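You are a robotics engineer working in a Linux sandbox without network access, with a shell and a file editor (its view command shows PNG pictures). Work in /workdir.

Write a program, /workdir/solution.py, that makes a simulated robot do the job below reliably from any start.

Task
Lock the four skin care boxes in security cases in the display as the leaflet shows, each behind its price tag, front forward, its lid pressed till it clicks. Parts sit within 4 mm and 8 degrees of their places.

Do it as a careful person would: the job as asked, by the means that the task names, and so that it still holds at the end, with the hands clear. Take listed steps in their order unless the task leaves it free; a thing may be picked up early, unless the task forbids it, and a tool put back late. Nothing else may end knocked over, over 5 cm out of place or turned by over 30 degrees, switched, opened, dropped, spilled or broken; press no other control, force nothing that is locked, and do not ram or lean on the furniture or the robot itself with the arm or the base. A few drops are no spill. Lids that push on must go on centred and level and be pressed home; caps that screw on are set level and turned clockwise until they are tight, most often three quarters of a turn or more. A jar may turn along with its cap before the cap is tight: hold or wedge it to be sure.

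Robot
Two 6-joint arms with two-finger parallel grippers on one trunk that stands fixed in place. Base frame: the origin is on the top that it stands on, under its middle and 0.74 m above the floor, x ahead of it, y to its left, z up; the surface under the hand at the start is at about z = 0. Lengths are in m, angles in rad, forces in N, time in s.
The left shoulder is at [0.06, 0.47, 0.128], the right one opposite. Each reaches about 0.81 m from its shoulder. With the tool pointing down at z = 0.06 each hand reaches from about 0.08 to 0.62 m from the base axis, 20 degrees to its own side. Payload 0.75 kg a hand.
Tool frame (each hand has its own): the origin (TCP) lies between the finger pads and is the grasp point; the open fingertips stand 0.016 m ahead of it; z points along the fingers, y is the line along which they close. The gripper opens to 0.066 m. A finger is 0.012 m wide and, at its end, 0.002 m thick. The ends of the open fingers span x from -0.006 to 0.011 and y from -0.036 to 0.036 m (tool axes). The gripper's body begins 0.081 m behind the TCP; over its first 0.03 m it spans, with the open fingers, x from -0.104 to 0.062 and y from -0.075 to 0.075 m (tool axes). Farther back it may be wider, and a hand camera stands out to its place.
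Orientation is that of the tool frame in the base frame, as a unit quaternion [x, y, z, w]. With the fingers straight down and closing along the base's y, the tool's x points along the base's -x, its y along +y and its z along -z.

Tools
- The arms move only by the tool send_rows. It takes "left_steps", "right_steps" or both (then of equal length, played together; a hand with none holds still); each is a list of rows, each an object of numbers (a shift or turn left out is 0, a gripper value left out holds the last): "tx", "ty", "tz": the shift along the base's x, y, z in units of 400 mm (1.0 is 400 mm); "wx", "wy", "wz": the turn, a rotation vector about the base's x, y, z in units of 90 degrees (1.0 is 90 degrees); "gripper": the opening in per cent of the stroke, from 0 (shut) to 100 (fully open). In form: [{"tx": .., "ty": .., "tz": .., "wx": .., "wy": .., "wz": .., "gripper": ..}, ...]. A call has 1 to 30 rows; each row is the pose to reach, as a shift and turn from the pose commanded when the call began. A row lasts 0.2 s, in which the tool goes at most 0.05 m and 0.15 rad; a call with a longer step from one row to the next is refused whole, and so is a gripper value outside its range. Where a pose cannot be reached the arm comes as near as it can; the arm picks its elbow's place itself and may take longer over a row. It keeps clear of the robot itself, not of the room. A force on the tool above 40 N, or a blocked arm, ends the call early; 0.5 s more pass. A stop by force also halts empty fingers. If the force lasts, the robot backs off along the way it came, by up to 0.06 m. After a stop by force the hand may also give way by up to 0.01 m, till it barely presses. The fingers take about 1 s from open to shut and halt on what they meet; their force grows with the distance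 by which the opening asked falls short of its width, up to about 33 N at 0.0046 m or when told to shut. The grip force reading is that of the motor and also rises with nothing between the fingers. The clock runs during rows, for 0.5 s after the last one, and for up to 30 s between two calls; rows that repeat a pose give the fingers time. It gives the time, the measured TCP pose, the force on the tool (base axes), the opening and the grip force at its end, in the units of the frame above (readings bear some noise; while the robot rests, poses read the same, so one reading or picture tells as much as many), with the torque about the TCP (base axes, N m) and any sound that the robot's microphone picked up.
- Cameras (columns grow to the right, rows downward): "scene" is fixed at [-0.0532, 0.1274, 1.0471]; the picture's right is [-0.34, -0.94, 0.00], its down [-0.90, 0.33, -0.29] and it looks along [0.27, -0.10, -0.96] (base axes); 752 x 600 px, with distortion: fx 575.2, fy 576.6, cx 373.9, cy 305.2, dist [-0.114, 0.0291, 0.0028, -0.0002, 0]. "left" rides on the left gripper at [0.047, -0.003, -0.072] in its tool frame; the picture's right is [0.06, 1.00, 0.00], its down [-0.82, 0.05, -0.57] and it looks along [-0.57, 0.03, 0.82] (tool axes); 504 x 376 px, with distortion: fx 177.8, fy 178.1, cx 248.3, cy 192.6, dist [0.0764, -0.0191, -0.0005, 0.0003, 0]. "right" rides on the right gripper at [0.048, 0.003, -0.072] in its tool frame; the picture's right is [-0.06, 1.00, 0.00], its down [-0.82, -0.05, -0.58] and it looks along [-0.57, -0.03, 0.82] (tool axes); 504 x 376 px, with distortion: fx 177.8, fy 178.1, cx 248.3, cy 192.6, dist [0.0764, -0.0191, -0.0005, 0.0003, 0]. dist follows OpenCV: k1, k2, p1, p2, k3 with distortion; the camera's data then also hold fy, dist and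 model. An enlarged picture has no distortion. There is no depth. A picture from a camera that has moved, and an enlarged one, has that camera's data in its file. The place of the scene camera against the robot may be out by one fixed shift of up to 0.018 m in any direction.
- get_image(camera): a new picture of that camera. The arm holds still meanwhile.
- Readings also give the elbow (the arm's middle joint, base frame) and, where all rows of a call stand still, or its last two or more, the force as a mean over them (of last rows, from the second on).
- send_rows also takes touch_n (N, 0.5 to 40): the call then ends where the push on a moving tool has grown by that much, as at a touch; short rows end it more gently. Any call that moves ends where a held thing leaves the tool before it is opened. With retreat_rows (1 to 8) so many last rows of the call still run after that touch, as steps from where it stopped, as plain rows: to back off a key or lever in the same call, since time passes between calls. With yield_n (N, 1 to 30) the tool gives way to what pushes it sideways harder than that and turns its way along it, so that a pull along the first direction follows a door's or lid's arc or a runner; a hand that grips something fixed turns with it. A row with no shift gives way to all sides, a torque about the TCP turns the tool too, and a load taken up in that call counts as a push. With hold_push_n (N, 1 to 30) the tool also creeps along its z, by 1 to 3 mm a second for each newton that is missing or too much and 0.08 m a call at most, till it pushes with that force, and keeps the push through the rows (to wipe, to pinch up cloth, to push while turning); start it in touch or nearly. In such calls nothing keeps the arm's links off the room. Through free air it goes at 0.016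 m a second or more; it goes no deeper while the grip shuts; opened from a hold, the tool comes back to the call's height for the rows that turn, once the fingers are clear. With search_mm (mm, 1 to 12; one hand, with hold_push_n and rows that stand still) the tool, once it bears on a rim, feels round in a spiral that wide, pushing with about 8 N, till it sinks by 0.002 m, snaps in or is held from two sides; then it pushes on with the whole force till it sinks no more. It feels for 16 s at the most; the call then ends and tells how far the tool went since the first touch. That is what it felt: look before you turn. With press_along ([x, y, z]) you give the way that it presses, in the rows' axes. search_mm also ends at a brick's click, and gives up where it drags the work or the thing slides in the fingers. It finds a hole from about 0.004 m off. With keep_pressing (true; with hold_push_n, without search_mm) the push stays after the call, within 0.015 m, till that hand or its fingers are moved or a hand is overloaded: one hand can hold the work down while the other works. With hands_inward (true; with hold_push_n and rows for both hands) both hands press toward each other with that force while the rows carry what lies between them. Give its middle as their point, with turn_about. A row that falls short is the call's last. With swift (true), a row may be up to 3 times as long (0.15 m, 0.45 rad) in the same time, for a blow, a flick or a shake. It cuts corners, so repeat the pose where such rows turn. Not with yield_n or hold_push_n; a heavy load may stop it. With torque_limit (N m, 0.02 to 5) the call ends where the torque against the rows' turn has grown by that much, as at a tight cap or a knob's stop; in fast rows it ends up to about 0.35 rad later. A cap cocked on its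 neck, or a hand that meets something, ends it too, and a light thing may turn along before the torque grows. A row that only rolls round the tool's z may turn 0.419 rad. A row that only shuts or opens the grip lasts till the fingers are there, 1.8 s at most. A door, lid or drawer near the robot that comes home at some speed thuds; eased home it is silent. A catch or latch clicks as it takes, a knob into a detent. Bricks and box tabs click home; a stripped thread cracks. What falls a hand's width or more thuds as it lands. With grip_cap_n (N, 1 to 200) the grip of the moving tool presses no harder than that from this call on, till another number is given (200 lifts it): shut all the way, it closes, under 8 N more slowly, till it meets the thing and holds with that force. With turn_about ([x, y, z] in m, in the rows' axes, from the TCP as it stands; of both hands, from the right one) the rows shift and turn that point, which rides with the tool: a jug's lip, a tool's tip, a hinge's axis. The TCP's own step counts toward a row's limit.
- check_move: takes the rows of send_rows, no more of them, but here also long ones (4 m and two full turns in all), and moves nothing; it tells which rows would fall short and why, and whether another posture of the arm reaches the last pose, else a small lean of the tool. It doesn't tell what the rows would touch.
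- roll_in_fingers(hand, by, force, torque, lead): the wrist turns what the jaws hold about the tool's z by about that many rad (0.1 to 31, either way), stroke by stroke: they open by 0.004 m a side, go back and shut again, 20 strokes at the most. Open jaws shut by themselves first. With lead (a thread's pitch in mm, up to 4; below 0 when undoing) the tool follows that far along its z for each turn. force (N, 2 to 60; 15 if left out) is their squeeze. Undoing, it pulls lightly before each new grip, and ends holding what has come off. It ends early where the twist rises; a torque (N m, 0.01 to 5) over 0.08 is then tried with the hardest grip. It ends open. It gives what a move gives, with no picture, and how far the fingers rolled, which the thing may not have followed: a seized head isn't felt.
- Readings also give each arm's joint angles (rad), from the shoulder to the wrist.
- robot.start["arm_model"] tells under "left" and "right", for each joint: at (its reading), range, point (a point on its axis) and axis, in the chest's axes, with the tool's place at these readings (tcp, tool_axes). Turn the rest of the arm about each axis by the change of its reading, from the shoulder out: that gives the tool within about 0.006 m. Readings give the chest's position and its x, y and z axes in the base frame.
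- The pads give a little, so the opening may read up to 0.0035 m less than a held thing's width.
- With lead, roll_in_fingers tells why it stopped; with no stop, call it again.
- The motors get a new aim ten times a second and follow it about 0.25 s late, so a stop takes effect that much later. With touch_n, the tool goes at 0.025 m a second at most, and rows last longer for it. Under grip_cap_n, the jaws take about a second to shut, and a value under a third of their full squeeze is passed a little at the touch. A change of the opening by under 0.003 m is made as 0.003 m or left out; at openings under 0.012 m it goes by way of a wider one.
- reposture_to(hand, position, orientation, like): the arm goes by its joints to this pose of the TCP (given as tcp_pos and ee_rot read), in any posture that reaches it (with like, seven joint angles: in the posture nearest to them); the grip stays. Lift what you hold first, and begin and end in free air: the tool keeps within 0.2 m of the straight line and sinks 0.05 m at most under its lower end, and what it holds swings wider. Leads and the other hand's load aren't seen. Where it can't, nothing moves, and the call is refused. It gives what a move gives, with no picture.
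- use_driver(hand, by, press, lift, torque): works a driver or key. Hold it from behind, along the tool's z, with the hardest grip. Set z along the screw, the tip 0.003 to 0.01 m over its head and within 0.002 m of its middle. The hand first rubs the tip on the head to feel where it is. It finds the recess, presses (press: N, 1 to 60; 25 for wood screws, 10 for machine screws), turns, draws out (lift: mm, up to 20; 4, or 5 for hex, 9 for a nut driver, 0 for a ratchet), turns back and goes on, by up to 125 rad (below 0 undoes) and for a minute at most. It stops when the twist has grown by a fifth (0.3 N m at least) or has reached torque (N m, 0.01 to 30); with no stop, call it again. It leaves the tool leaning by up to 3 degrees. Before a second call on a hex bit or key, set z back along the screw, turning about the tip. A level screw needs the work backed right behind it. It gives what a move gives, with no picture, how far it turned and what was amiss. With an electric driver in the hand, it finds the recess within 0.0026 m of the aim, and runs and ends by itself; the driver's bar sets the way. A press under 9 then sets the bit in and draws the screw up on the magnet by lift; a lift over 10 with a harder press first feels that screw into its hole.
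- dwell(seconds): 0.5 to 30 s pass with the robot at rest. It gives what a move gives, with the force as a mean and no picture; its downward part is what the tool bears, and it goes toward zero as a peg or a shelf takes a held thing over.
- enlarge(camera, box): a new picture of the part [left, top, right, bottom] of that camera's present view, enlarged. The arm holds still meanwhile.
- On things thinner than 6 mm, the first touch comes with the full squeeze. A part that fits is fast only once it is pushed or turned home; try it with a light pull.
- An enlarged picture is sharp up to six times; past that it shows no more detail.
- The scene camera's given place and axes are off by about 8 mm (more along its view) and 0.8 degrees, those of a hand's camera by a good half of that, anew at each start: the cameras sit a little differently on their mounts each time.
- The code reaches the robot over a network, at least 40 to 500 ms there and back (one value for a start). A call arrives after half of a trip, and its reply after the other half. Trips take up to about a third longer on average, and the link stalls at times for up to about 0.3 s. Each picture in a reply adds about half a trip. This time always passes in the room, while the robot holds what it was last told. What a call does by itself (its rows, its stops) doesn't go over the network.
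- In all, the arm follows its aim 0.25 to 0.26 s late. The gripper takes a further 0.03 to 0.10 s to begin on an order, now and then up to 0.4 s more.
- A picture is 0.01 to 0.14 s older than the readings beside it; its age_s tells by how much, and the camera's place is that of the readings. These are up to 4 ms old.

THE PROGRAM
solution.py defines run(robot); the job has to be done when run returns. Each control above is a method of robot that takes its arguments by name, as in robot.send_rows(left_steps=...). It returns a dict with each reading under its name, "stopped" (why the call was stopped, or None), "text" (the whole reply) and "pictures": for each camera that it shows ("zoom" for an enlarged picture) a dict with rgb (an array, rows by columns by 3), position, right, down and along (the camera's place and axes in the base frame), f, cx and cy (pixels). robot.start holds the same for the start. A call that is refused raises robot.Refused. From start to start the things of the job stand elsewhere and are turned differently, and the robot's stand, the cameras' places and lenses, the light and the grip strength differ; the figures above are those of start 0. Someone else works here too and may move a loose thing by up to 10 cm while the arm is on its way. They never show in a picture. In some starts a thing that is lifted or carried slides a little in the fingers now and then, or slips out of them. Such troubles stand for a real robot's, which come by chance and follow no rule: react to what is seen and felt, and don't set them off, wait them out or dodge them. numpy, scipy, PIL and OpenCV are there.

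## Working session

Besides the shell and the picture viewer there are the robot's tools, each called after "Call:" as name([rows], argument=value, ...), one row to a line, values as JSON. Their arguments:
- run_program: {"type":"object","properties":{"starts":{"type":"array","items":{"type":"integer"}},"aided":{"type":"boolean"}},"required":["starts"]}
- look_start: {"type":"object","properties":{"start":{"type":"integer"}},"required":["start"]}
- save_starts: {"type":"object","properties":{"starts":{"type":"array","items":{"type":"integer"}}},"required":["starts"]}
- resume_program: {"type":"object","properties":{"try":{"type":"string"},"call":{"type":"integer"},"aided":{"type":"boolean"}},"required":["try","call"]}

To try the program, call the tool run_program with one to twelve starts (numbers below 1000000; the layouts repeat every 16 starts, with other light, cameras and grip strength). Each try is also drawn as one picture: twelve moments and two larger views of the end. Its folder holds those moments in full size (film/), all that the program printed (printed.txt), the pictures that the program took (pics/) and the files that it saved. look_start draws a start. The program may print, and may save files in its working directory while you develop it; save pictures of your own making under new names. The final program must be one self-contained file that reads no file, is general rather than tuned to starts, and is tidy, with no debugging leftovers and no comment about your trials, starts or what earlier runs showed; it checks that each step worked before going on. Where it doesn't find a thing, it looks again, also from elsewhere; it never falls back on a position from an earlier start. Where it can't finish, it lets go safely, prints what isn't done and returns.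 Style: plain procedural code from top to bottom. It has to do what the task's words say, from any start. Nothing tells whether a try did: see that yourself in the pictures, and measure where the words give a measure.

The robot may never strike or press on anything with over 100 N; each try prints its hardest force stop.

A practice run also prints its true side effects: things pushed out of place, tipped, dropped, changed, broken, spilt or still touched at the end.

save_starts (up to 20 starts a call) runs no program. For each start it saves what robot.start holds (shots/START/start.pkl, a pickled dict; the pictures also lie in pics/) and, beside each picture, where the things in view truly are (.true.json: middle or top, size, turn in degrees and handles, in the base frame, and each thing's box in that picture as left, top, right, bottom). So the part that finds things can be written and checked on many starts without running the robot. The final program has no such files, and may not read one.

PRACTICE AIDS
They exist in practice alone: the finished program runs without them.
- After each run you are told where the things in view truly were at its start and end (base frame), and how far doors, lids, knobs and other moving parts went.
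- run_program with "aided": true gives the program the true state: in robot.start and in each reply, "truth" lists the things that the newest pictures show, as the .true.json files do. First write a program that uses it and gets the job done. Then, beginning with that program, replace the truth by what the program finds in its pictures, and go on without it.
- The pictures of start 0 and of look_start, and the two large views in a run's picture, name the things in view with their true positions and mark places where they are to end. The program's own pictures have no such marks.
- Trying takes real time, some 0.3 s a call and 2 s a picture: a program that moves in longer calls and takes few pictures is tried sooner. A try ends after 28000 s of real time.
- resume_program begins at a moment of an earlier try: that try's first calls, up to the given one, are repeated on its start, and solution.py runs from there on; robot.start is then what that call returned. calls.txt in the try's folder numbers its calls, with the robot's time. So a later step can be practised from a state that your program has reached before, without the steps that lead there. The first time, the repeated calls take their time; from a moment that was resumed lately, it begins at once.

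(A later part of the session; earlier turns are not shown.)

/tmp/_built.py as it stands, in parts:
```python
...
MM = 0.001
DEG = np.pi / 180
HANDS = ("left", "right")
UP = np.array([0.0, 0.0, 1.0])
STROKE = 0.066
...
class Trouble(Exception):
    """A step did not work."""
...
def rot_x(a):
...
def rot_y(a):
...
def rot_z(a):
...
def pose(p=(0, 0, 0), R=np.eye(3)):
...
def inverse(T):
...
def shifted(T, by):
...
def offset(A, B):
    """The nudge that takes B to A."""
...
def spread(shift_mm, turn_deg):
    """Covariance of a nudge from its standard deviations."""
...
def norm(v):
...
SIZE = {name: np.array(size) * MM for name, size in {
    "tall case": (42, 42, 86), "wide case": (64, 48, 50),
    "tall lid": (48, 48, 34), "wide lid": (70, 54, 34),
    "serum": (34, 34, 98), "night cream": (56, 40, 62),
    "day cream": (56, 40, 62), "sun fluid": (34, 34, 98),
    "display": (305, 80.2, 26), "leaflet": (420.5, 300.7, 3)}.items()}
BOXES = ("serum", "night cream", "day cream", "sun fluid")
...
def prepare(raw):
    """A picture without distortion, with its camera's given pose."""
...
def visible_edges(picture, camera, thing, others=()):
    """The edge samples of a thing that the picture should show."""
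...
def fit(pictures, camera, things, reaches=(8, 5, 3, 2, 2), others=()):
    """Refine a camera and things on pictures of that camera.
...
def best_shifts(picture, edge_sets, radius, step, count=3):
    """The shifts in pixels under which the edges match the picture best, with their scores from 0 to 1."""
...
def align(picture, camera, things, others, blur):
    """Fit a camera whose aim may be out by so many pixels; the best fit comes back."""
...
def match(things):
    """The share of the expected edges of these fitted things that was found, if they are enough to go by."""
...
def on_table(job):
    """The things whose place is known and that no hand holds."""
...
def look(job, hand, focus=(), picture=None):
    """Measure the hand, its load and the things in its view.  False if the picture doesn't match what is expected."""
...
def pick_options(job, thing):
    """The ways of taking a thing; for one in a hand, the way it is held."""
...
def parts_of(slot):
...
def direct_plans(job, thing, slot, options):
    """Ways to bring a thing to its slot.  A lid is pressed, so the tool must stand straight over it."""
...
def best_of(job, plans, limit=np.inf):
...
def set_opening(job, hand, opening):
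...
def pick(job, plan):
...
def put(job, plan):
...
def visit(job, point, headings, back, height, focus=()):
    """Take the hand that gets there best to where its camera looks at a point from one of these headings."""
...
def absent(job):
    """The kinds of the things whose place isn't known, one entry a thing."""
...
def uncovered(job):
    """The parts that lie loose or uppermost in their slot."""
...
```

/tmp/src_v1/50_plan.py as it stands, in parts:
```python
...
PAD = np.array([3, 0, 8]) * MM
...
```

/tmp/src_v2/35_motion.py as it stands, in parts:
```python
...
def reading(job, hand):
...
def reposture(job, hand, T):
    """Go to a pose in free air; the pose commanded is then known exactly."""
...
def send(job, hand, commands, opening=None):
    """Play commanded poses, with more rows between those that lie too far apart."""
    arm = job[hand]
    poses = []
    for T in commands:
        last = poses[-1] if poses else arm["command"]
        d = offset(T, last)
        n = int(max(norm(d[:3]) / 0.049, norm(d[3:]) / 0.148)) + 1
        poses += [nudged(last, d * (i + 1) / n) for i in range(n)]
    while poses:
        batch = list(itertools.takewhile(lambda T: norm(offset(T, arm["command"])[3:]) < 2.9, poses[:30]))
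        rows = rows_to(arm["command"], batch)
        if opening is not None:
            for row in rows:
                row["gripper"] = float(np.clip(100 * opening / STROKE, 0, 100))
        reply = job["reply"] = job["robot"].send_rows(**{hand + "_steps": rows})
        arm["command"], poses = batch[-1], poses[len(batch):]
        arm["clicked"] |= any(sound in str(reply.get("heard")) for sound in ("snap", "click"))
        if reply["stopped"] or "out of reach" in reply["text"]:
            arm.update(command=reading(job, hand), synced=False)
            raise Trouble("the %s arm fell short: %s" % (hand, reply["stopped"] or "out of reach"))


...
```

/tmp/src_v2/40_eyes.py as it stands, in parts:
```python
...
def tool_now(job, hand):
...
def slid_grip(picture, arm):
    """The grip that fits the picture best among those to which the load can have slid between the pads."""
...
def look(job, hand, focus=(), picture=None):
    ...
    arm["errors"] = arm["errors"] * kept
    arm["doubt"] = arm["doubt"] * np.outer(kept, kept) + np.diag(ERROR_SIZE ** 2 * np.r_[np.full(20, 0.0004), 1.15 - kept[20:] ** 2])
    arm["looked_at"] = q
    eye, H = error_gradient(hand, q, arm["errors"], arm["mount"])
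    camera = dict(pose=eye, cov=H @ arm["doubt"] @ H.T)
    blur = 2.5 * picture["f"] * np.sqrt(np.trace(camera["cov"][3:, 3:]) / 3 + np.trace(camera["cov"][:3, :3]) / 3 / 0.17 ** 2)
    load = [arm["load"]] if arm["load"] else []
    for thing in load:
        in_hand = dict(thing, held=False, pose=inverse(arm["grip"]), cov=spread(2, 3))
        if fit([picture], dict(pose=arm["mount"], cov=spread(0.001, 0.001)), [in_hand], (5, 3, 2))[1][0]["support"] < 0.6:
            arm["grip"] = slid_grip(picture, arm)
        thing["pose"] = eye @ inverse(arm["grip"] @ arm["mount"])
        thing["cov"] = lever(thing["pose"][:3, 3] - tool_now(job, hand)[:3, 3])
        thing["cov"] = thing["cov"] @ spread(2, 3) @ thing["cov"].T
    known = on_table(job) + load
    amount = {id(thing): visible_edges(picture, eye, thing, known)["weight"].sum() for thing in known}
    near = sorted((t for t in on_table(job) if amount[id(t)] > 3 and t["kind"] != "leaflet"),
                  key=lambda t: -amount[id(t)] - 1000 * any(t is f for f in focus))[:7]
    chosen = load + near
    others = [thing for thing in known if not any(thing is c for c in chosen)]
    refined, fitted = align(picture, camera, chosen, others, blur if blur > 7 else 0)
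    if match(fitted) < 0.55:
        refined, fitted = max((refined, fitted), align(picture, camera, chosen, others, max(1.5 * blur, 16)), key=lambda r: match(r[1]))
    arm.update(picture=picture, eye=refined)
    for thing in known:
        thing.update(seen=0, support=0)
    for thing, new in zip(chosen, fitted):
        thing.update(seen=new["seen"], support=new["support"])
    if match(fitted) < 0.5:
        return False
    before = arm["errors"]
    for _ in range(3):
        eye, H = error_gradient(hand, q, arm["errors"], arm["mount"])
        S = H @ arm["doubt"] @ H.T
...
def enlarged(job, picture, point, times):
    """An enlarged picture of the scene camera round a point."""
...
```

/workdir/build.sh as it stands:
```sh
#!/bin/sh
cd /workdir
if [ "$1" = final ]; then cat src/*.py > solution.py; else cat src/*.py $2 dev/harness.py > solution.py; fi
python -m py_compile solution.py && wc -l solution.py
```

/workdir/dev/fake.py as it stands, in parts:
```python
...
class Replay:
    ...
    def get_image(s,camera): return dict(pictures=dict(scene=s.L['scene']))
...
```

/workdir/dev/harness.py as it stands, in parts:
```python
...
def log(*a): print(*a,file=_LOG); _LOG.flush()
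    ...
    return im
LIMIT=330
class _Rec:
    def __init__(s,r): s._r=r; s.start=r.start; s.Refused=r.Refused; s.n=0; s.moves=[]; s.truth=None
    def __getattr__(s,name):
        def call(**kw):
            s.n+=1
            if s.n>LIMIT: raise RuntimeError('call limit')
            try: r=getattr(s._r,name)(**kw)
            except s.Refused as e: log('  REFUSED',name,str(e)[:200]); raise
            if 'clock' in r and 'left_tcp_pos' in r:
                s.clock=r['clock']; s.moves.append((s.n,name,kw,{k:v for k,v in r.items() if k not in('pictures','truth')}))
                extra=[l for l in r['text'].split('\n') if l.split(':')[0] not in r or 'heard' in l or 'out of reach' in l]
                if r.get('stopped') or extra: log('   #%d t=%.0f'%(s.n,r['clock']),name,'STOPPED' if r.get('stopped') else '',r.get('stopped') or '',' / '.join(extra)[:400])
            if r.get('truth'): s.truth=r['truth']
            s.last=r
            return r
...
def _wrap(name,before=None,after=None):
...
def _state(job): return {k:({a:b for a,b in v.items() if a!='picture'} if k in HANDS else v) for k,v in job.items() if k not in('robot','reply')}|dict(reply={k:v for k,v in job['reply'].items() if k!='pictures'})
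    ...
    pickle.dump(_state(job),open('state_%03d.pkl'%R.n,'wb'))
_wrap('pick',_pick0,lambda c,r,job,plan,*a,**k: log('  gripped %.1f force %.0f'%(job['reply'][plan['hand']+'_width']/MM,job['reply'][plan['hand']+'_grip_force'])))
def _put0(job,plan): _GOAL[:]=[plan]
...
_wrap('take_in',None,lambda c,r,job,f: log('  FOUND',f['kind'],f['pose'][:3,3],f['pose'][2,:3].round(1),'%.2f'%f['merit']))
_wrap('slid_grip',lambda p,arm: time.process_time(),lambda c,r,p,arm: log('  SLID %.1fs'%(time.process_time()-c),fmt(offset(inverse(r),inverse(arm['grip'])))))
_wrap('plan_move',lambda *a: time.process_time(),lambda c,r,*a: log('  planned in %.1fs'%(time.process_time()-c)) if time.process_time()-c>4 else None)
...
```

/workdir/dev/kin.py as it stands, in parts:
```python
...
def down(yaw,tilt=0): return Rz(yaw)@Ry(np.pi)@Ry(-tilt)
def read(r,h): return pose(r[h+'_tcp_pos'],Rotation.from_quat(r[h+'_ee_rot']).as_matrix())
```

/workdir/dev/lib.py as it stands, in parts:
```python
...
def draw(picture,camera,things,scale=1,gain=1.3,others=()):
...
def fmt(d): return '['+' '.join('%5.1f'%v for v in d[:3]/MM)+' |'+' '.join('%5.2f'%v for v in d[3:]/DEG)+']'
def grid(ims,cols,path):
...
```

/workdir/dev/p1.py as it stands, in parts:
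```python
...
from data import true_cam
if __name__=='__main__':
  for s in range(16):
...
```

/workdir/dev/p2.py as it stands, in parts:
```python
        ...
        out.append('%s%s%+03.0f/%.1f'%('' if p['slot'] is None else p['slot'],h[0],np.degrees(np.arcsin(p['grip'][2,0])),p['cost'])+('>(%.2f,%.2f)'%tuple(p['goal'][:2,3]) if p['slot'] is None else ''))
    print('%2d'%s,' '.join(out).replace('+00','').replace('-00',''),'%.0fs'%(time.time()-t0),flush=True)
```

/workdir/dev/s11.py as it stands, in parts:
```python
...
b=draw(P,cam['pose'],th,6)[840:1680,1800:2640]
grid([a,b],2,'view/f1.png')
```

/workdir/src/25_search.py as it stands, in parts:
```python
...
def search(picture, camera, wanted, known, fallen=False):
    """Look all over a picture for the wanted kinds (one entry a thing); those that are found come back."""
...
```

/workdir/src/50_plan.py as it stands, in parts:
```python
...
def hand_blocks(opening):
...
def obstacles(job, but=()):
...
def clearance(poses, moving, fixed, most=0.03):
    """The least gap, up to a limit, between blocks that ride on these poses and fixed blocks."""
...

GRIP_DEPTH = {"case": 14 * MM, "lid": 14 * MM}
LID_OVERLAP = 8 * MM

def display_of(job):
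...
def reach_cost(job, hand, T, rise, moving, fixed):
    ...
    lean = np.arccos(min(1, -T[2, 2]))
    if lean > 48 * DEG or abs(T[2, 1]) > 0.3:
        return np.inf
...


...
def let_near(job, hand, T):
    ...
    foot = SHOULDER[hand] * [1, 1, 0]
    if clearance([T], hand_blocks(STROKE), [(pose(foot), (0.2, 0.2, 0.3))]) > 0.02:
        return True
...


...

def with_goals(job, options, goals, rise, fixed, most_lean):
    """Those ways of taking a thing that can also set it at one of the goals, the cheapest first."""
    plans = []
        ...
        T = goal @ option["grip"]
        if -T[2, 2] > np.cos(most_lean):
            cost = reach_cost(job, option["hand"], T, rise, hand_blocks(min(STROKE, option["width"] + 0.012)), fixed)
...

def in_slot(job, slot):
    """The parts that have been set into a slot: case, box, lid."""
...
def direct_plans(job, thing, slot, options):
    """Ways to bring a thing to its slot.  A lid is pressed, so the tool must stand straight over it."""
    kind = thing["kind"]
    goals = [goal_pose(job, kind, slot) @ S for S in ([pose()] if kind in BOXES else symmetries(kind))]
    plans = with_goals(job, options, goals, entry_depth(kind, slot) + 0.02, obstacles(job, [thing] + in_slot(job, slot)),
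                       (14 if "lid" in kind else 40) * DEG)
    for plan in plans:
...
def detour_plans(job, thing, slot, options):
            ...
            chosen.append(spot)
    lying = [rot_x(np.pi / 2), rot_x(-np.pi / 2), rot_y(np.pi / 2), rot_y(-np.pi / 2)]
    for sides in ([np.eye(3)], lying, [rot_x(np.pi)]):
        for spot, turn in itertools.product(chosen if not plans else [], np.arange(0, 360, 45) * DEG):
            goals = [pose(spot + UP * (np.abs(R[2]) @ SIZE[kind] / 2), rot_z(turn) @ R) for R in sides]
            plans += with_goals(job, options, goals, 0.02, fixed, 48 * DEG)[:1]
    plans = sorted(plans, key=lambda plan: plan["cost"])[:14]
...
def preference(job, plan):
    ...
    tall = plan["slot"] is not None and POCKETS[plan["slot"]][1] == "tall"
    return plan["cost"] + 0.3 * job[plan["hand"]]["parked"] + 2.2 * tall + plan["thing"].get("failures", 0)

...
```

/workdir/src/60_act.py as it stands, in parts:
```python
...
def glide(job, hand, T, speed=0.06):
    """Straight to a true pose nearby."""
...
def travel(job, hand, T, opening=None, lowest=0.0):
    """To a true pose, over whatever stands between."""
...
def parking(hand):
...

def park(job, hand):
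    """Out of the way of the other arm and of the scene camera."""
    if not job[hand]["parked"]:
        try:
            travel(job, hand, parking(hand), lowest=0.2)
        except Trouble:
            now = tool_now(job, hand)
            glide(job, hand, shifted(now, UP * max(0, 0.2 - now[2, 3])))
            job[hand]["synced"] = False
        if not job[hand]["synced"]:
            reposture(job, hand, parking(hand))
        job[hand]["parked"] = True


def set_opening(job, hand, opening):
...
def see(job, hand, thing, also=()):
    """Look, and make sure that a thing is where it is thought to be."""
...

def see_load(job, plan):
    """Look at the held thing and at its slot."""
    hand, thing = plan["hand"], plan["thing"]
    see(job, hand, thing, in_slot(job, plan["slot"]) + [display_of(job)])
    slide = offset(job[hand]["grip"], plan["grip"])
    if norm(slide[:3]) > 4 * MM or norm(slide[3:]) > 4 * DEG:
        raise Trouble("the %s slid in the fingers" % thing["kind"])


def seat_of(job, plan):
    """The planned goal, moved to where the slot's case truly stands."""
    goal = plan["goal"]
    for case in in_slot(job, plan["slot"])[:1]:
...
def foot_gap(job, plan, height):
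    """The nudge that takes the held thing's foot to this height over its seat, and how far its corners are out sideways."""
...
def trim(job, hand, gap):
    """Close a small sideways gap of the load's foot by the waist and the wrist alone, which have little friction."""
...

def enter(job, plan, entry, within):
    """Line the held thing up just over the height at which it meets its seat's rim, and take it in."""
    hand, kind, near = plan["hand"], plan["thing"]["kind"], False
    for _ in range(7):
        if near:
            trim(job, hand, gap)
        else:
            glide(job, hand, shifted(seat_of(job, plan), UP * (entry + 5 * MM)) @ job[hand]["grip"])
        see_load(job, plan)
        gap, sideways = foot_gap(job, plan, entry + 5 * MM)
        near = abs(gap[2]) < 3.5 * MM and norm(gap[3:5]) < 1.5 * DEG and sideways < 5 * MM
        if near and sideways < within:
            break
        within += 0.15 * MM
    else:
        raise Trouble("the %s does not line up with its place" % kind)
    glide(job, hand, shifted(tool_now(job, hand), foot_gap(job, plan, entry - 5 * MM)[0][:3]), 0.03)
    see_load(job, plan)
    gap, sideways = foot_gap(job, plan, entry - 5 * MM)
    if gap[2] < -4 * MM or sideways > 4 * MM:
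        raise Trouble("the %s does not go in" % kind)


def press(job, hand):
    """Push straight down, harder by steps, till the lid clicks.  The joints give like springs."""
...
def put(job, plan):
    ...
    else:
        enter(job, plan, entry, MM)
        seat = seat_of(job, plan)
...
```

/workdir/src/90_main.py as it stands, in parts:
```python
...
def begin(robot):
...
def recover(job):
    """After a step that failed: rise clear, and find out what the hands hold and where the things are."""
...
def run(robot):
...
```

```bash
cd /workdir && cat dev/k6.py; python dev/k6.py 015_start42 310 324 | cut -c1-220; python dev/k6.py 015_start43 189 202| cut -c1-220;  python dev/k6.py 015_start38 188 202| cut -c1-220
```

```text
exec(open('/workdir/dev/lib.py').read())
run,a,b=sys.argv[1],int(sys.argv[2]),int(sys.argv[3])
m=pickle.load(open('/workdir/runs/%s/moves.pkl'%run,'rb')); cmd={}; lastq={}
for n,name,kw,r in m:
    if name=='reposture_to': cmd[kw['hand']]=pose(kw['position'],Rotation.from_quat(kw['orientation']).as_matrix()); continue
    for h in HANDS:
        if h+'_steps' in kw:
            s=kw[h+'_steps'][-1]; old=joint_angles(h,cmd[h])
            cmd[h]=nudged(cmd[h],np.array([s.get(k,0) for k in("tx","ty","tz","wx","wy","wz")])*np.repeat([0.4,np.pi/2],3))
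            q=joint_angles(h,reading(dict(reply=r),h)); c=joint_angles(h,cmd[h]); f=lambda v:' '.join('%5.0f'%x for x in v*1000)
            if a<=n<=b: print(n,h[0],len(kw[h+'_steps']),'dcmd',f(c-old),'| moved',f(q-lastq.get(h,q)),'| lag',f(c-q),'| F',np.round(r[h+'_force']).astype(int),q[[1,2,4]].round(2))
            lastq[h]=q
310 r 27 dcmd   796   672 -1438    -1   751  3682 | moved   785   628 -1335    28   687  3660 | lag     9    30   -98   -11    62    15 | F [ -4 -12  -5] [0.7  0.75 1.72]
311 r 5 dcmd    47   -19    62     0   -73   219 | moved    50    35    22    -6   -52   227 | lag     6   -23   -58    -5    42     7 | F [ 4 12  1] [0.73 0.77 1.67]
313 r 3 dcmd   -22    57   -12    31    13   -21 | moved   -17    11    13    24    -0   -22 | lag     1    23   -84     2    54     7 | F [ -3 -11  -3] [0.74 0.79 1.67]
315 r 3 dcmd    13   -35    65   -34   -63     9 | moved     7    -0    39   -21   -52     3 | lag     8   -12   -58   -11    43    13 | F [3 9 1] [0.74 0.83 1.62]
317 r 3 dcmd     2     0     0    -3     4     0 | moved     2    -2     6    -5    -2     2 | lag     8   -10   -64    -8    49    11 | F [ 0  0 -2] [0.74 0.83 1.61]
319 r 3 dcmd    -1     0    -1    -0     1     1 | moved     0    -0    -1     0     1     0 | lag     7    -9   -64    -8    48    12 | F [ 1 -1 -3] [0.74 0.83 1.62]
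321 r 3 dcmd    -0     1    -1    -0    -0     1 | moved     0    -0    -1     0     1     0 | lag     7    -9   -64    -8    48    12 | F [ 0 -1 -2] [0.74 0.83 1.62]
323 r 3 dcmd     1     0    -1    -1     1     1 | moved    -0    -2     3     1    -4     1 | lag     8    -6   -68   -10    52    12 | F [ 1  2 -1] [0.74 0.83 1.61]
190 r 3 dcmd    11   -44    24   -17   -25    12 | moved     9    -5    40   -12   -35    12 | lag     4   -52    -8    -3    -2     3 | F [ 2  7 -1] [0.61 1.04 1.38]
192 r 3 dcmd     1   -25    39     8   -39     2 | moved     3   -22    32     5   -35     4 | lag     2   -55    -1    -0    -6     1 | F [ 2  6 -1] [0.59 1.07 1.35]
194 r 3 dcmd   -10    70   -49     0    50    -8 | moved    -7    25   -39    -3    40     1 | lag    -1   -10   -12     2     5    -7 | F [-3 -8 -3] [0.61 1.03 1.39]
196 r 3 dcmd    10   -81    65   -12   -68    10 | moved     7   -34    46    -9   -53     5 | lag     2   -58     8    -0   -10    -2 | F [3 9 0] [0.58 1.07 1.34]
198 r 2 dcmd    -1     0    -0     5    23     4 | moved     1    -6    10    -1     7    -1 | lag     1   -52    -3     5     6     3 | F [ 2  6 -3] [0.57 1.08 1.34]
200 r 2 dcmd    -0     0     0    -1   -27     1 | moved     0    -3    -3     1    -6     2 | lag     1   -49     0     4   -15     2 | F [-1 -1 -3] [0.57 1.08 1.34]
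202 r 3 dcmd    -1    76   -62     1    69     3 | moved     1    37   -51     2    51     3 | lag    -2   -10   -11     3     3     2 | F [-3 -9 -4] [0.61 1.03 1.39]
189 l 3 dcmd    -4   -52   135    15  -107     1 | moved    -3   -45   135    11  -104     7 | lag    -4   -60    15     3   -15    -0 | F [  5 -12   2] [0.67 0.76 1.28]
191 l 3 dcmd    -1     1     0     6    23    -5 | moved    -3    -8    16    10     2    -3 | lag    -2   -51    -0    -2     6    -2 | F [  5 -11   2] [0.67 0.78 1.28]
193 l 3 dcmd     8   -16    19    -4   -31    -0 | moved     6    -9     4    -6   -10     2 | lag    -1   -58    14    -0   -16    -4 | F [  5 -13   3] [0.66 0.78 1.27]
195 l 3 dcmd    -8    58   -43     2    29     0 | moved    -4     8   -13     2    15    -4 | lag    -5    -9   -16    -0    -1     0 | F [-4  8 -3] [0.67 0.77 1.29]
197 l 3 dcmd    -1   -49    -5     1   -17    -3 | moved    -2    -4   -11     1   -14     1 | lag    -3   -54   -10    -0    -4    -4 | F [ 2 -4 -1] [0.66 0.76 1.28]
199 l 2 dcmd     5     0     0     1    19    -2 | moved     1    -4    -0     0     6    -5 | lag     1   -50    -9     1     9    -0 | F [ 4 -8  0] [0.66 0.76 1.28]
201 l 3 dcmd     0    47    25     1    -1     0 | moved     0     4    18     6     7    -1 | lag     1    -7    -2    -4     1     1 | F [ 1 -1  8] [0.66 0.78 1.29]
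```

```bash
cd /workdir && grep check_move runs/015_start42/calls.txt | head -3 | cut -c1-400; python - <<'EOF'
exec(open('/workdir/dev/lib.py').read())
for run,n0,h in(('015_start41',94,'right'),('015_start42',244,'left'),('014_start35',None,None)):
    m=pickle.load(open('/workdir/runs/%s/moves.pkl'%run,'rb'))
    k=[i for i,x in enumerate(m) if x[3].get('stopped') and 'left the tool' in x[3]['stopped']][0]
    h=h or ('left' if 'left_steps' in m[k][2] else 'right')
    for n,name,kw,r in m[k-7:k+2]:
        print(run[-2:],n,name,len(kw.get(h+'_steps',[])),'t=%.1f'%r['clock'],np.round(r[h+'_tcp_pos'],3),r[h+'_width'],r[h+'_grip_force'],r.get('heard'),(r.get('stopped') or '')[:20])
EOF
```

```text
10 10.8 s check_move
11 10.8 s check_move
12 10.9 s check_move
41 83 send_rows 1 t=65.9 [ 0.357 -0.262  0.081] 0.0414 29.5 None 
41 84 send_rows 15 t=69.5 [ 0.261 -0.161  0.122] 0.0414 28.8 None 
41 86 send_rows 3 t=70.8 [ 0.26  -0.161  0.115] 0.0414 29.0 None 
41 88 send_rows 1 t=71.7 [ 0.261 -0.161  0.115] 0.0414 29.1 None 
41 89 send_rows 5 t=73.3 [ 0.26  -0.162  0.152] 0.0414 29.0 None 
41 91 send_rows 23 t=78.7 [ 0.262 -0.156  0.14 ] 0.0414 28.6 None 
41 92 send_rows 6 t=80.4 [ 0.263 -0.156  0.127] 0.0414 28.7 None 
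41 94 send_rows 3 t=82.0 [ 0.262 -0.154  0.116] 0.0314 0.0 None stopped in row 3 (ri
41 95 send_rows 1 t=82.7 [ 0.262 -0.154  0.116] 0.0 21.3 None 
42 227 send_rows 0 t=133.3 [0.144 0.695 0.302] 0.0544 0.1 None 
42 229 send_rows 0 t=134.3 [0.144 0.695 0.302] 0.0544 0.1 None 
42 230 send_rows 0 t=136.1 [0.144 0.695 0.302] 0.0544 0.0 None 
42 231 send_rows 0 t=141.9 [0.144 0.694 0.302] 0.0544 0.0 None 
42 239 send_rows 29 t=149.4 [0.312 0.094 0.1  ] 0.0603 0.1 None 
42 241 send_rows 5 t=151.2 [0.313 0.092 0.059] 0.0603 0.1 None 
42 243 send_rows 1 t=152.5 [0.312 0.092 0.058] 0.0393 32.8 None 
42 244 send_rows 28 t=154.9 [0.308 0.08  0.142] 0.0 25.5 None stopped in row 6 (le
42 245 send_rows 1 t=155.7 [0.308 0.08  0.142] 0.0 25.6 None 
35 48 send_rows 4 t=77.9 [0.265 0.028 0.057] 0.0473 30.4 None 
35 49 send_rows 1 t=79.1 [0.264 0.029 0.055] 0.0604 0.1 None 
35 50 send_rows 4 t=80.6 [0.264 0.03  0.102] 0.0604 0.0 None 
35 52 send_rows 22 t=87.0 [0.386 0.385 0.126] 0.0604 0.0 None 
35 53 send_rows 3 t=88.4 [0.38  0.405 0.124] 0.0604 0.1 None 
35 55 send_rows 5 t=90.8 [0.381 0.406 0.082] 0.0604 0.1 None 
35 57 send_rows 1 t=93.2 [0.381 0.406 0.08 ] 0.0414 29.7 None 
35 58 send_rows 26 t=95.5 [0.379 0.395 0.128] 0.0 21.6 None stopped in row 5 (le
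35 59 send_rows 1 t=96.5 [0.379 0.395 0.128] 0.0 21.9 None 
```

```bash
cd /workdir && cat > dev/ed.py <<'EOF'
def sub(path,a,b):
    path='/workdir/src/'+path
    s=open(path).read(); assert s.count(a)==1,(path,a,s.count(a)); open(path,'w').write(s.replace(a,b))
def redef(path,name,text):
    """replace a top-level def"""
    import re
    path='/workdir/src/'+path; s=open(path).read()
    m=re.search(r'^def %s\(.*?(?=^\S|\Z)'%name,s,re.S|re.M) if False else None
    a=s.index('def %s('%name); assert a==0 or s[a-1]=='\n'
    m=re.search(r'\n\n\n(?=\S)|\Z',s[a:]); b=a+m.start()
    open(path,'w').write(s[:a]+text.strip('\n')+('\n' if b==len(s) else '')+s[b:] if text else s[:a]+s[b:].lstrip('\n'))
EOF
python - <<'EOF'
import sys; sys.path.insert(0,'/workdir/dev')
from ed import *
sub('35_motion.py','''            arm.update(command=reading(job, hand), synced=False)
''','''            for side in HANDS if reply["stopped"] else [hand]:
                job[side].update(command=reading(job, side), synced=False)
''')
redef('60_act.py','park','''
def park(job, hand):
    """Out of the way of the other arm and of the scene camera."""
    if not job[hand]["parked"]:
        try:
            travel(job, hand, parking(hand), lowest=0.2)
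        except Trouble:
            now = tool_now(job, hand)
            glide(job, hand, shifted(now, UP * max(0, 0.2 - now[2, 3])))
            job[hand]["synced"] = False
    if not job[hand]["synced"]:
        reposture(job, hand, parking(hand))
    job[hand]["parked"] = True
''')
sub('40_eyes.py','''    refined, fitted = align(picture, camera, chosen, others, blur if blur > 7 else 0)
    if match(fitted) < 0.55:
        refined, fitted = max((refined, fitted), align(picture, camera, chosen, others, max(1.5 * blur, 16)), key=lambda r: match(r[1]))
''','''    refined, fitted = align(picture, camera, chosen, others, blur if blur > 7 else 0)
    if match(fitted) < 0.8:
        wider = align(picture, camera, chosen, others, max(1.5 * blur, 16))
        if match(wider[1]) > match(fitted) + 0.03:
            refined, fitted = wider
''')
redef('60_act.py','enter','''
def enter(job, plan, entry, within):
    """Line the held thing up just over the height at which it meets its seat's rim, and take it in."""
    hand, kind, over = plan["hand"], plan["thing"]["kind"], entry + 5 * MM
    glide(job, hand, shifted(seat_of(job, plan), UP * over) @ job[hand]["grip"])
    for _ in range(10):
        see_load(job, plan)
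        gap, sideways = foot_gap(job, plan, over)
        near = -4.5 * MM < gap[2] < 4 * MM and norm(gap[3:5]) < 2.2 * DEG and sideways < 5 * MM
        if sideways < within and (near or gap[2] > 0) or gap[2] > 7.5 * MM and sideways < 2.5 * MM:
            break
        if near:
            trim(job, hand, gap)
        else:
            glide(job, hand, shifted(seat_of(job, plan), UP * over) @ job[hand]["grip"])
        within += 0.15 * MM
    else:
        raise Trouble("the %s does not line up with its place" % kind)
    glide(job, hand, shifted(tool_now(job, hand), foot_gap(job, plan, entry - 5 * MM)[0][:3]), 0.03)
    see_load(job, plan)
    gap, sideways = foot_gap(job, plan, entry - 5 * MM)
    if gap[2] < -4 * MM or sideways > 4 * MM:
        raise Trouble("the %s does not go in" % kind)
''')
sub('60_act.py','enter(job, plan, entry, MM)','enter(job, plan, entry, 1.2 * MM)')
redef('60_act.py','see_load','''
def see_load(job, plan):
    """Look at the held thing and at its slot; where it has slid in the fingers, make sure that the plan still works."""
    hand, thing, parts = plan["hand"], plan["thing"], in_slot(job, plan["slot"])
    see(job, hand, thing, parts + [display_of(job)])
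    slide = offset(job[hand]["grip"], plan["grip"])
    if norm(slide[:3]) > 5 * MM or norm(slide[3:]) > 4 * DEG:
        plan["grip"] = job[hand]["grip"]
        lean = np.arccos(-(plan["goal"] @ plan["grip"])[2, 2]) + 2 * DEG
        if not with_goals(job, [plan], [plan["goal"]], 0.02, obstacles(job, parts), most_lean(thing["kind"], plan["slot"])):
            raise Trouble("the %s slid in the fingers" % thing["kind"])
'''.replace('''        lean = np.arccos(-(plan["goal"] @ plan["grip"])[2, 2]) + 2 * DEG
''',''))
sub('50_plan.py','''GRIP_DEPTH = {"case": 14 * MM, "lid": 14 * MM}
''','''GRIP_DEPTH = {"tall case": 21 * MM, "wide case": 16 * MM, "tall lid": 16 * MM, "wide lid": 16 * MM}
''')
redef('50_plan.py','grips','''
def up_axis(T):
    """The axis of a frame that points upward most nearly."""
    axes = np.r_[np.eye(3), -np.eye(3)]
    return axes[np.argmax(axes @ T[2, :3])]


def grips(thing):
    """Tool poses in a thing's frame by which it can be taken as it rests, with its width there."""
    kind, size, up = thing["kind"], SIZE[thing["kind"]], up_axis(thing["pose"])
    for y in np.r_[np.eye(3), -np.eye(3)]:
        by_rim = y[2] and kind not in BOXES
        if y @ up == 0 and abs(y @ size) < 0.058 and not (by_rim and turns_to_go(kind, up) < 2):
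            depth = 5 * MM if by_rim else GRIP_DEPTH.get(kind, 14 * MM)
            anchor = up * (abs(up @ size) / 2 - depth)
            for tilt in range(-54, 55, 9):
                R = np.c_[np.cross(up, y), y, -up] @ rot_y(tilt * DEG)
                yield pose(anchor - R @ PAD, R), abs(y @ size)


def turns_to_go(kind, up):
    """How many quarter turns between the fingers bring a thing upright that has this axis up."""
    return 0 if up[2] > 0 else 2 if up[2] < 0 or up[1] and SIZE[kind][0] > 0.058 else 1
''')
sub('50_plan.py','if lean > 48 * DEG or abs(T[2, 1]) > 0.3:','if abs(T[2, 1]) > 0.6 or lean > 58 * DEG:')
sub('50_plan.py','''    if clearance([T], hand_blocks(STROKE), [(pose(foot), (0.2, 0.2, 0.3))]) > 0.02:''',
'''    if clearance([T], hand_blocks(STROKE), [(pose(foot), (0.18, 0.17, 0.2))]) > 0.01:''')
sub('50_plan.py','''def with_goals(job, options, goals, rise, fixed, most_lean):''','''def most_lean(kind, slot):
    """How far the tool may lean when it sets a thing down.  A lid is pressed, so the tool must stand straight over it."""
    return (58 if slot is None else 14 if "lid" in kind else 40) * DEG


def with_goals(job, options, goals, rise, fixed, lean):''')
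sub('50_plan.py','np.cos(most_lean)','np.cos(lean)')
sub('50_plan.py','''    """Ways to bring a thing to its slot.  A lid is pressed, so the tool must stand straight over it."""''','''    """Ways to bring a thing to its slot."""''')
sub('50_plan.py','''obstacles(job, [thing] + in_slot(job, slot)),
                       (14 if "lid" in kind else 40) * DEG)''','''obstacles(job, [thing] + in_slot(job, slot)), most_lean(kind, slot))''')
sub('50_plan.py','''    lying = [rot_x(np.pi / 2), rot_x(-np.pi / 2), rot_y(np.pi / 2), rot_y(-np.pi / 2)]
    for sides in ([np.eye(3)], lying, [rot_x(np.pi)]):
''','''    ways = [np.eye(3), rot_x(np.pi / 2), rot_x(-np.pi / 2), rot_y(np.pi / 2), rot_y(-np.pi / 2), rot_x(np.pi)]
    for turns in range(3):
        sides = [R for R in ways if turns_to_go(kind, up_axis(R)) == turns]
''')
sub('50_plan.py','plans += with_goals(job, options, goals, 0.02, fixed, 48 * DEG)[:1]','plans += with_goals(job, options, goals, 0.02, fixed, most_lean(kind, None))[:1]')
EOF
sed -i 's/    def check_move(s,\*\*k): return dict(text=.*/    n=0\n    def check_move(s,**k): s.n+=1; return dict(text="")/; s/%(time.time()-t0),flush/%(time.time()-t0),job["robot"].n,flush/' dev/p2.py; python dev/p2.py
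```

```text
 0 2r/1.3 3r/0.0 1l/2.0 0l/0.0 2l/0.4 1r/0.3 0r-27/2.0 l/2.0>(0.10,0.00) 3r/0.0 2r/0.3 1l-09/1.2 0l/0.0 3r/0.0 6s 66
 1 1r/1.3 2l/1.3 0l/0.0 3r/0.0 1r/0.3 2l/0.0 3l-27/1.7 0r-27/2.0 1l-09/0.3 2r/1.3 3r/0.0 0l/1.0 4s 43
 2 1l/1.3 2r/1.3 3r/0.0 0l/0.0 2l/0.1 1r-09/0.3 3l-27/2.0 r/2.0>(0.12,0.00) 0l/0.0 1l/0.0 2r/0.0 3r/0.0 0l/0.3 6s 40
 3 1l/1.3 2l/1.5 0l/0.0 3r/0.0 2l/0.0 1r-18/1.2 3l-18/0.9 0l-18/1.3 2r/0.0 3r/0.0 1l/2.0 0l/0.4 4s 56
 4 2r/1.3 3r/0.0 0l/0.0 1l/1.3 2l/0.4 1r-09/0.5 0l-18/1.4 3l-27/2.0 2r/0.0 1l-09/0.6 0l/0.0 3r/0.0 4s 24
 5 2l/1.3 0l/0.0 3r/0.0 1l-18/3.3 1r-18/1.2 0l-18/1.1 3l-36/2.9 l/2.0>(0.40,0.18) 2l/0.0 1l/0.0 2r/0.0 3r/0.0 0l/0.3 6s 137
 6 2l/1.4 1l/2.0 0l/0.0 3r/0.0 1r-09/0.3 3l-27/2.0 0r-36/2.7 l/2.5>(0.14,0.00) 2l/0.2 1l/0.0 2r/0.0 0l/0.3 5s 26
 7 1l/1.3 2r/1.3 3r/0.0 0l/0.0 2l/0.0 1r-18/1.2 3l-18/0.9 0l-27/2.0 1l/0.0 2r/0.0 3r/0.0 0l/0.0 4s 20
 8 2r/1.3 3r/0.0 0l/0.1 1l/2.5 2l/0.3 1r-18/1.2 3l-18/0.9 r/2.0>(0.12,0.00) 0l/0.0 1l/0.0 2r/0.0 3r/0.0 0l/0.0 6s 56
 9 1r/1.3 3r/0.0 2l-09/2.1 0l/0.0 1r/0.0 2r-09/0.5 0r-18/1.4 l/2.0>(0.12,0.00) 3r/0.0 1r/0.0 2l-09/0.9 0l/0.4 3r/1.3 6s 64
10 1r/1.3 2l/1.4 0l/0.0 3r/0.0 1r/0.3 2l/0.4 3l-27/1.7 0r-27/2.0 2r/0.0 1l-09/1.0 0l/0.0 3r/0.0 5s 91
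11 1r/2.1 3r/0.0 0l/0.0 2l/1.3 2l/0.0 1r/1.5 3l-27/1.7 0r-27/2.0 2r/0.0 1l/0.0 0l/0.0 3r/0.0 4s 58
12 1l/1.3 2r/1.3 3r/0.0 0l/0.0 1r/0.0 2l-09/0.8 0r-18/0.9 3l-36/2.8 1r-09/0.7 2l+09/1.8 0l/0.0 3r/0.0 4s 79
13 2r/1.3 1l/1.3 0l/0.0 3r/0.0 1r/0.0 2r-09/0.8 0r-18/1.4 l/2.0>(0.12,0.00) 3r/0.0 2r/0.0 1l/0.0 0l/0.0 3r/0.0 7s 51
14 1l/1.3 2r/1.3 3r/0.0 0l/0.0 1r/0.0 2r/0.0 3l-36/2.8 r/2.6>(0.08,-0.08) 0l/0.6 1l/0.0 2r/1.3 3r/0.0 0l/0.0 11s 53
15 2r/1.3 3r/0.0 0l/0.0 1l+09/3.2 2l/0.0 1r-18/1.2 3l-18/0.9 0l-36/3.1 1l/0.1 2r-09/0.3 0l/0.2 3s 32
```

```bash
cd /workdir && sed -i 's/2.2 \* tall/2.8 * tall/' src/50_plan.py && cat > dev/l1.py <<'EOF'
import sys; sys.path.insert(0,'/workdir/dev')
from lib import *
def replay(f):
    st,hand,P,foc,truth=pickle.load(open(f,'rb')); job=pickle.loads(st); P['rgb']=P['rgb'].astype(np.float32)
    focus=[job['things'][i] for i in foc]; T0=tool_now(job,hand)
    ok=look(job,hand,focus,picture=P)
    return job,hand,P,focus,ok,offset(tool_now(job,hand),T0)
if __name__=='__main__':
    n=0; t0=time.time(); sup=[]
    for f in sorted(sum((glob.glob('runs/%s/looks/*.pkl'%a) for a in sys.argv[1:]),[])):
        job,hand,P,focus,ok,d=replay(f); n+=1
        if focus: sup.append(focus[0]['support'])
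        if not ok or focus and focus[0]['support']<0.68: print(f[5:].replace('/looks',''),ok,fmt(d),[(t['kind'],round(float(t['support']),2),int(t['seen'])) for t in focus[:1]])
    print(n,'%.0fs'%(time.time()-t0),np.percentile(sup,[1,5,25,50]))
EOF
python dev/l1.py '015_*'
```

```text
015_start36/033.pkl True [ -1.1   1.1   0.5 | 0.36 -0.14  0.01] [('night cream', 0.62, 49)]
015_start36/072.pkl True [ -0.0   0.3  -0.1 | 0.09  0.02  0.06] [('wide lid', 0.66, 81)]
015_start37/083.pkl True [ -0.5  -0.2  -0.1 |-0.07 -0.05  0.01] [('wide lid', 0.62, 80)]
015_start38/062.pkl True [ -0.2  -0.2   0.2 |-0.08 -0.07 -0.03] [('serum', 0.64, 60)]
015_start39/077.pkl True [  0.0  -0.8   1.5 | 0.02 -0.09 -0.00] [('wide lid', 0.52, 81)]
015_start40/078.pkl True [ -0.4  -0.0  -0.3 |-0.03  0.05 -0.01] [('wide lid', 0.65, 80)]
015_start40/086.pkl True [ -0.2   0.5  -0.0 |-0.09  0.08 -0.03] [('wide lid', 0.64, 81)]
015_start41/004.pkl False [ -0.0   0.0  -0.1 |-0.02  0.01  0.02] [('wide case', 0.0, 97)]
015_start43/073.pkl True [  0.3  -0.9   0.3 | 0.39 -0.00  0.05] [('serum', 0.66, 53)]
572 55s [0.644 0.784 0.92  0.966]
```

```bash
cd /workdir && cat > dev/l2.py <<'EOF'
from l1 import *
ims=[]
for a in sys.argv[1:]:
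    r,n=a.split('/'); job,hand,P,focus,ok,d=replay('runs/%s/looks/%s.pkl'%(r,n)); arm=job[hand]
    ims.append(draw(P,arm['eye']['pose'],on_table(job)+([arm['load']] if arm['load'] else []),3,1.6)[60:800,380:1130])
grid(ims,min(3,len(ims)),'view/f1.png')
EOF
python dev/l2.py 015_start39/077 015_start37/083 015_start36/033
```

```text
(no output)
```

View /workdir/view/f1.png

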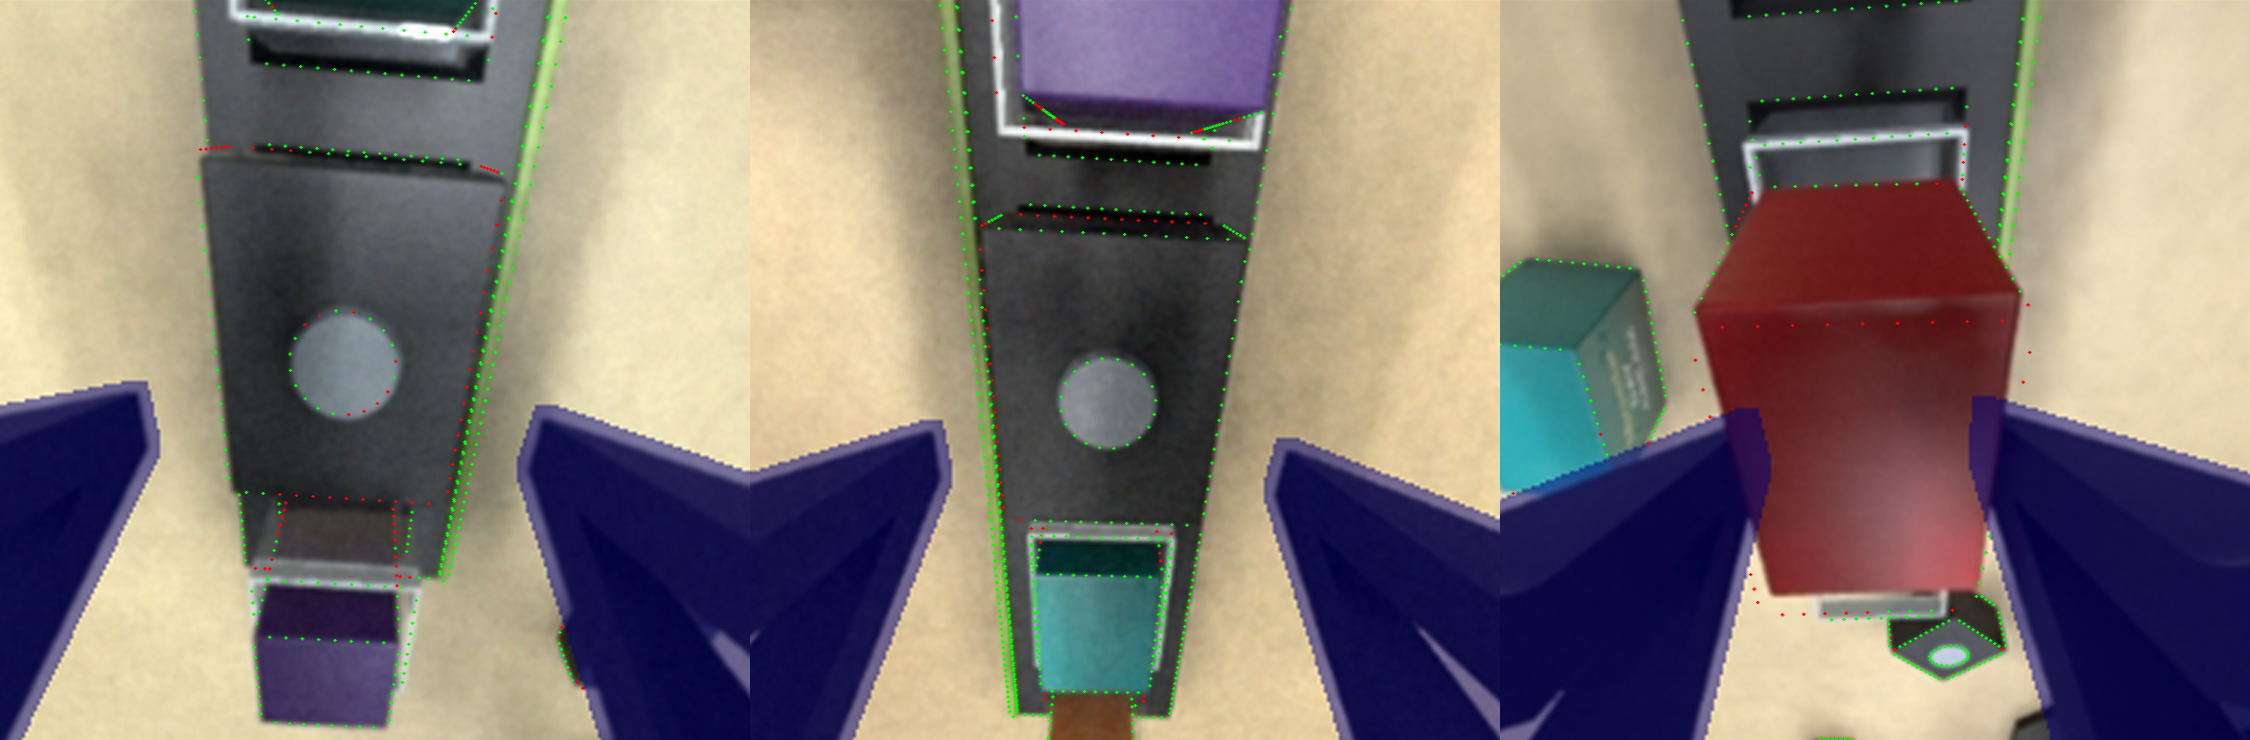

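```bash
cd /workdir && python - <<'EOF'
import sys; sys.path.insert(0,'/workdir/dev')
from ed import *
redef('40_eyes.py','slid_grip','''
def present_grip(picture, arm):
    """The grip that fits the picture best: the last one, or one to which the load can have slid between the pads."""
    eye = dict(pose=arm["mount"], cov=spread(0.001, 0.001))
    load = dict(arm["load"], held=False, pose=inverse(arm["grip"]), cov=spread(2, 3))
    support = fit([picture], eye, [load], (5, 3, 2))[1][0]["support"]
    if support > 0.8:
        return arm["grip"]
    guesses = []
    for turn, drop, sideways in itertools.product(np.arange(-30, 31, 5) * DEG, np.arange(-4, 25, 4) * MM, np.arange(-12, 13, 3) * MM):
        T = pose(PAD + (sideways, 0, drop), rot_y(turn)) @ pose(-PAD) @ load["pose"]
        edges = visible_edges(picture, eye["pose"], dict(load, pose=T))
        guesses += [(score, T) for _, score in best_shifts(picture, [edges], 3, 3, 1)]
    fits = [fit([picture], eye, [dict(load, pose=T, cov=spread(np.array([5, 1, 5]), np.array([2, 6, 1])))])[1][0]
            for _, T in sorted(guesses, key=lambda guess: -guess[0])[:6]]
    best = max(fits, key=lambda thing: thing["support"], default=None)
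    return inverse(best["pose"]) if best and best["support"] > support + 0.1 else arm["grip"]
''')
sub('40_eyes.py','''        in_hand = dict(thing, held=False, pose=inverse(arm["grip"]), cov=spread(2, 3))
        if fit([picture], dict(pose=arm["mount"], cov=spread(0.001, 0.001)), [in_hand], (5, 3, 2))[1][0]["support"] < 0.6:
            arm["grip"] = slid_grip(picture, arm)
''','''        arm["grip"] = present_grip(picture, arm)
''')
s=open('dev/harness.py').read()
s=s.replace("_wrap('slid_grip',lambda p,arm: time.process_time(),lambda c,r,p,arm: log('  SLID %.1fs'%(time.process_time()-c),fmt(offset(inverse(r),inverse(arm['grip'])))))",
"_wrap('present_grip',lambda p,arm: time.process_time(),lambda c,r,p,arm: log('  SLID %.1fs'%(time.process_time()-c),fmt(offset(inverse(r),inverse(arm['grip'])))) if r is not arm['grip'] else None)")
s=s.replace("s.moves=[]; s.truth=None","s.moves=[]; s.truth=None; s.asked=0; s.drop=None; s.rng=np.random.default_rng(int(r.start['pictures']['scene']['rgb'][::7,::7].sum())+SEED); s.drops=0")
s=s.replace('''            if s.n>LIMIT: raise RuntimeError('call limit')
            try: r=getattr(s._r,name)(**kw)
''','''            s.asked+=name=='check_move'
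            if s.n-s.asked>LIMIT or s.asked>1500: raise RuntimeError('call limit')
            dropping=None
            if s.drop and name=='send_rows' and s.drop['hand']+'_steps' in kw and len(kw[s.drop['hand']+'_steps'])>1:
                key=s.drop['hand']+'_steps'; rows=kw[key]
                if s.drop['rows']<len(rows) or s.drop.get('force'):
                    k=min(s.drop['rows'],len(rows)-1); kw={key:rows[:k]+[dict(x,gripper=min(100,100*(s.drop['width']+0.004)/STROKE)) for x in (rows[k:]+rows[-1:]*2)[:3]]}
                    dropping=key; s.drop=None; s.drops+=1; log('  INJECT drop in row',k,'of',len(rows))
                else: s.drop['rows']-=len(rows)
            try:
                r=getattr(s._r,name)(**kw)
                if dropping: s.n+=1; r=dict(s._r.send_rows(**{dropping:[dict(gripper=0)]}),stopped='injected: the held thing left the tool')
''')
s=s.replace("LIMIT=330","LIMIT=globals().get('LIMIT',400); SEED=globals().get('SEED',0); INJECT=globals().get('INJECT',0); MOST_DROPS=globals().get('MOST_DROPS',3)")
s=s.replace('''_wrap('pick',_pick0,lambda c,r,job,plan,*a,**k: log('  gripped %.1f force %.0f'%(job['reply'][plan['hand']+'_width']/MM,job['reply'][plan['hand']+'_grip_force'])))''',
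'''def _pick1(c,r,job,plan,*a,**k):
    R=job['robot']; log('  gripped %.1f force %.0f'%(job['reply'][plan['hand']+'_width']/MM,job['reply'][plan['hand']+'_grip_force']))
    if plan.get('drop') or R.rng.random()<INJECT and R.drops<MOST_DROPS:
        R.drop=dict(hand=plan['hand'],width=plan['width'],rows=int(R.rng.integers(2,6) if R.rng.random()<0.35 else R.rng.integers(5,26)),force=plan.get('drop')==2)
_wrap('pick',_pick0,_pick1)
_wrap('let_go',lambda job,*a,**k: setattr(job['robot'],'drop',None))''')
open('dev/harness.py','w').write(s)
EOF
cat > dev/x_drop.py <<'EOF'


LIMIT=330
NAMES={'tall case':'tall security case','wide case':'wide security case','tall lid':'tall lock lid','wide lid':'wide lock lid'}
def run(robot):
    job=begin(robot); R=robot; n=0
    if absent(job): recover(job)
    first=robot.get_image(camera='scene') if False else None
    for step in range(3):
        for slot in (1,2,0,3):
            kind=parts_of(slot)[step]
            loose=[t for t in on_table(job) if t['kind']==kind and t.get('slot') is None and not t.get('done')]
            try:
                plan=best_of(job,[p for t in loose for p in direct_plans(job,t,slot,pick_options(job,t))])
                if not plan: continue
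                t=plan['thing']; t['done']=True
                plan['drop']=2 if len(in_slot(job,slot))<step or step==2 else int(R.rng.random()<0.5)
                pick(job,plan); put(job,plan)
            except (Trouble,robot.Refused) as e:
                hand=plan['hand']; arm=job[hand]; held=t.get('held'); R.drop=None
                if held:
                    last=tool_now(job,hand)@inverse(arm['grip']); set_opening(job,hand,STROKE); t.update(held=False,lost=True,pose=last); arm['load']=None
                now=tool_now(job,hand); glide(job,hand,shifted(now,UP*max(0.01,0.17-now[2,3])))
                for h in HANDS: park(job,h)
                r=robot.get_image(camera='scene'); raw=r['pictures']['scene']; truth=r['truth']
                same=[u for u in truth if u['name']==NAMES.get(kind,kind+' box')]
                others=[o for o in on_table(job) if o['kind']==kind and o is not t]
                same=sorted(same,key=lambda u:-min([norm(o['pose'][:3,3]-u['centre']) for o in others]+[1]))
                if not same or not held: log('NOT SEEN',kind); continue
                u=same[0]; c=np.array(u['centre']); log('DROPPED',kind,'from',last[:3,3],'to',c,'tilt',u.get('tilt'),'yaw',u['yaw']); print(kind,c,u.get('tilt'),end='; ')
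                state=pickle.dumps(_state(job)); P=prepare(raw)
                zoom=enlarged(job,P,c,4.5); handpic=None
                cube=dict(kind='serum',pose=pose(c+UP*(SIZE[kind].max()/2-0.049))); job['things'].append(cube)
                try:
                    h=visit(job,c,np.arange(8)*np.pi/4,0.02,0.19)
                    if h: handpic=dict(picture={k:job[h]['picture'][k] for k in('rgb','free','f','centre','given','barrel')},eye=job[h]['eye'])
                except Trouble: pass
                job['things']=[o for o in job['things'] if o is not cube]
                pickle.dump(dict(state=state,kind=kind,index=[i for i,o in enumerate(job['things']) if o is t][0],raw=raw,truth=truth,true=u,zoom=dict(zoom,rgb=zoom['rgb'].astype(np.float16)),hand=handpic,slot=slot),open('drop_%d.pkl'%n,'wb')); n+=1
                t.update(lost=False,pose=pose(c,rot_z(u['yaw']*DEG)@rot_x(u.get('tilt',0)*DEG)),cov=spread(10,20))
                for o in uncovered(job):
                    near=[v for v in truth if v['name']==NAMES.get(o['kind'],o['kind']+' box')]
                    v=min(near,key=lambda v:norm(o['pose'][:3,3]-v['centre']),default=None)
                    if v and norm(o['pose'][:3,3]-v['centre'])>0.008:
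                        log('  KNOCKED',o['kind'],v['centre'],v.get('tilt')); o.update(pose=pose(v['centre'],rot_z(v['yaw']*DEG)@rot_x(v.get('tilt',0)*DEG)),done=True)
EOF
./build.sh dev dev/x_drop.py; python dev/l1.py 015_start36 015_start37
```

```text
1795 solution.py
015_start36/072.pkl True [ -0.0   0.3  -0.1 | 0.09  0.02  0.06] [('wide lid', 0.66, 81)]
015_start37/083.pkl True [ -0.5  -0.2  -0.1 |-0.07 -0.05  0.01] [('wide lid', 0.62, 80)]
158 16s [0.676 0.765 0.929 0.967]
```

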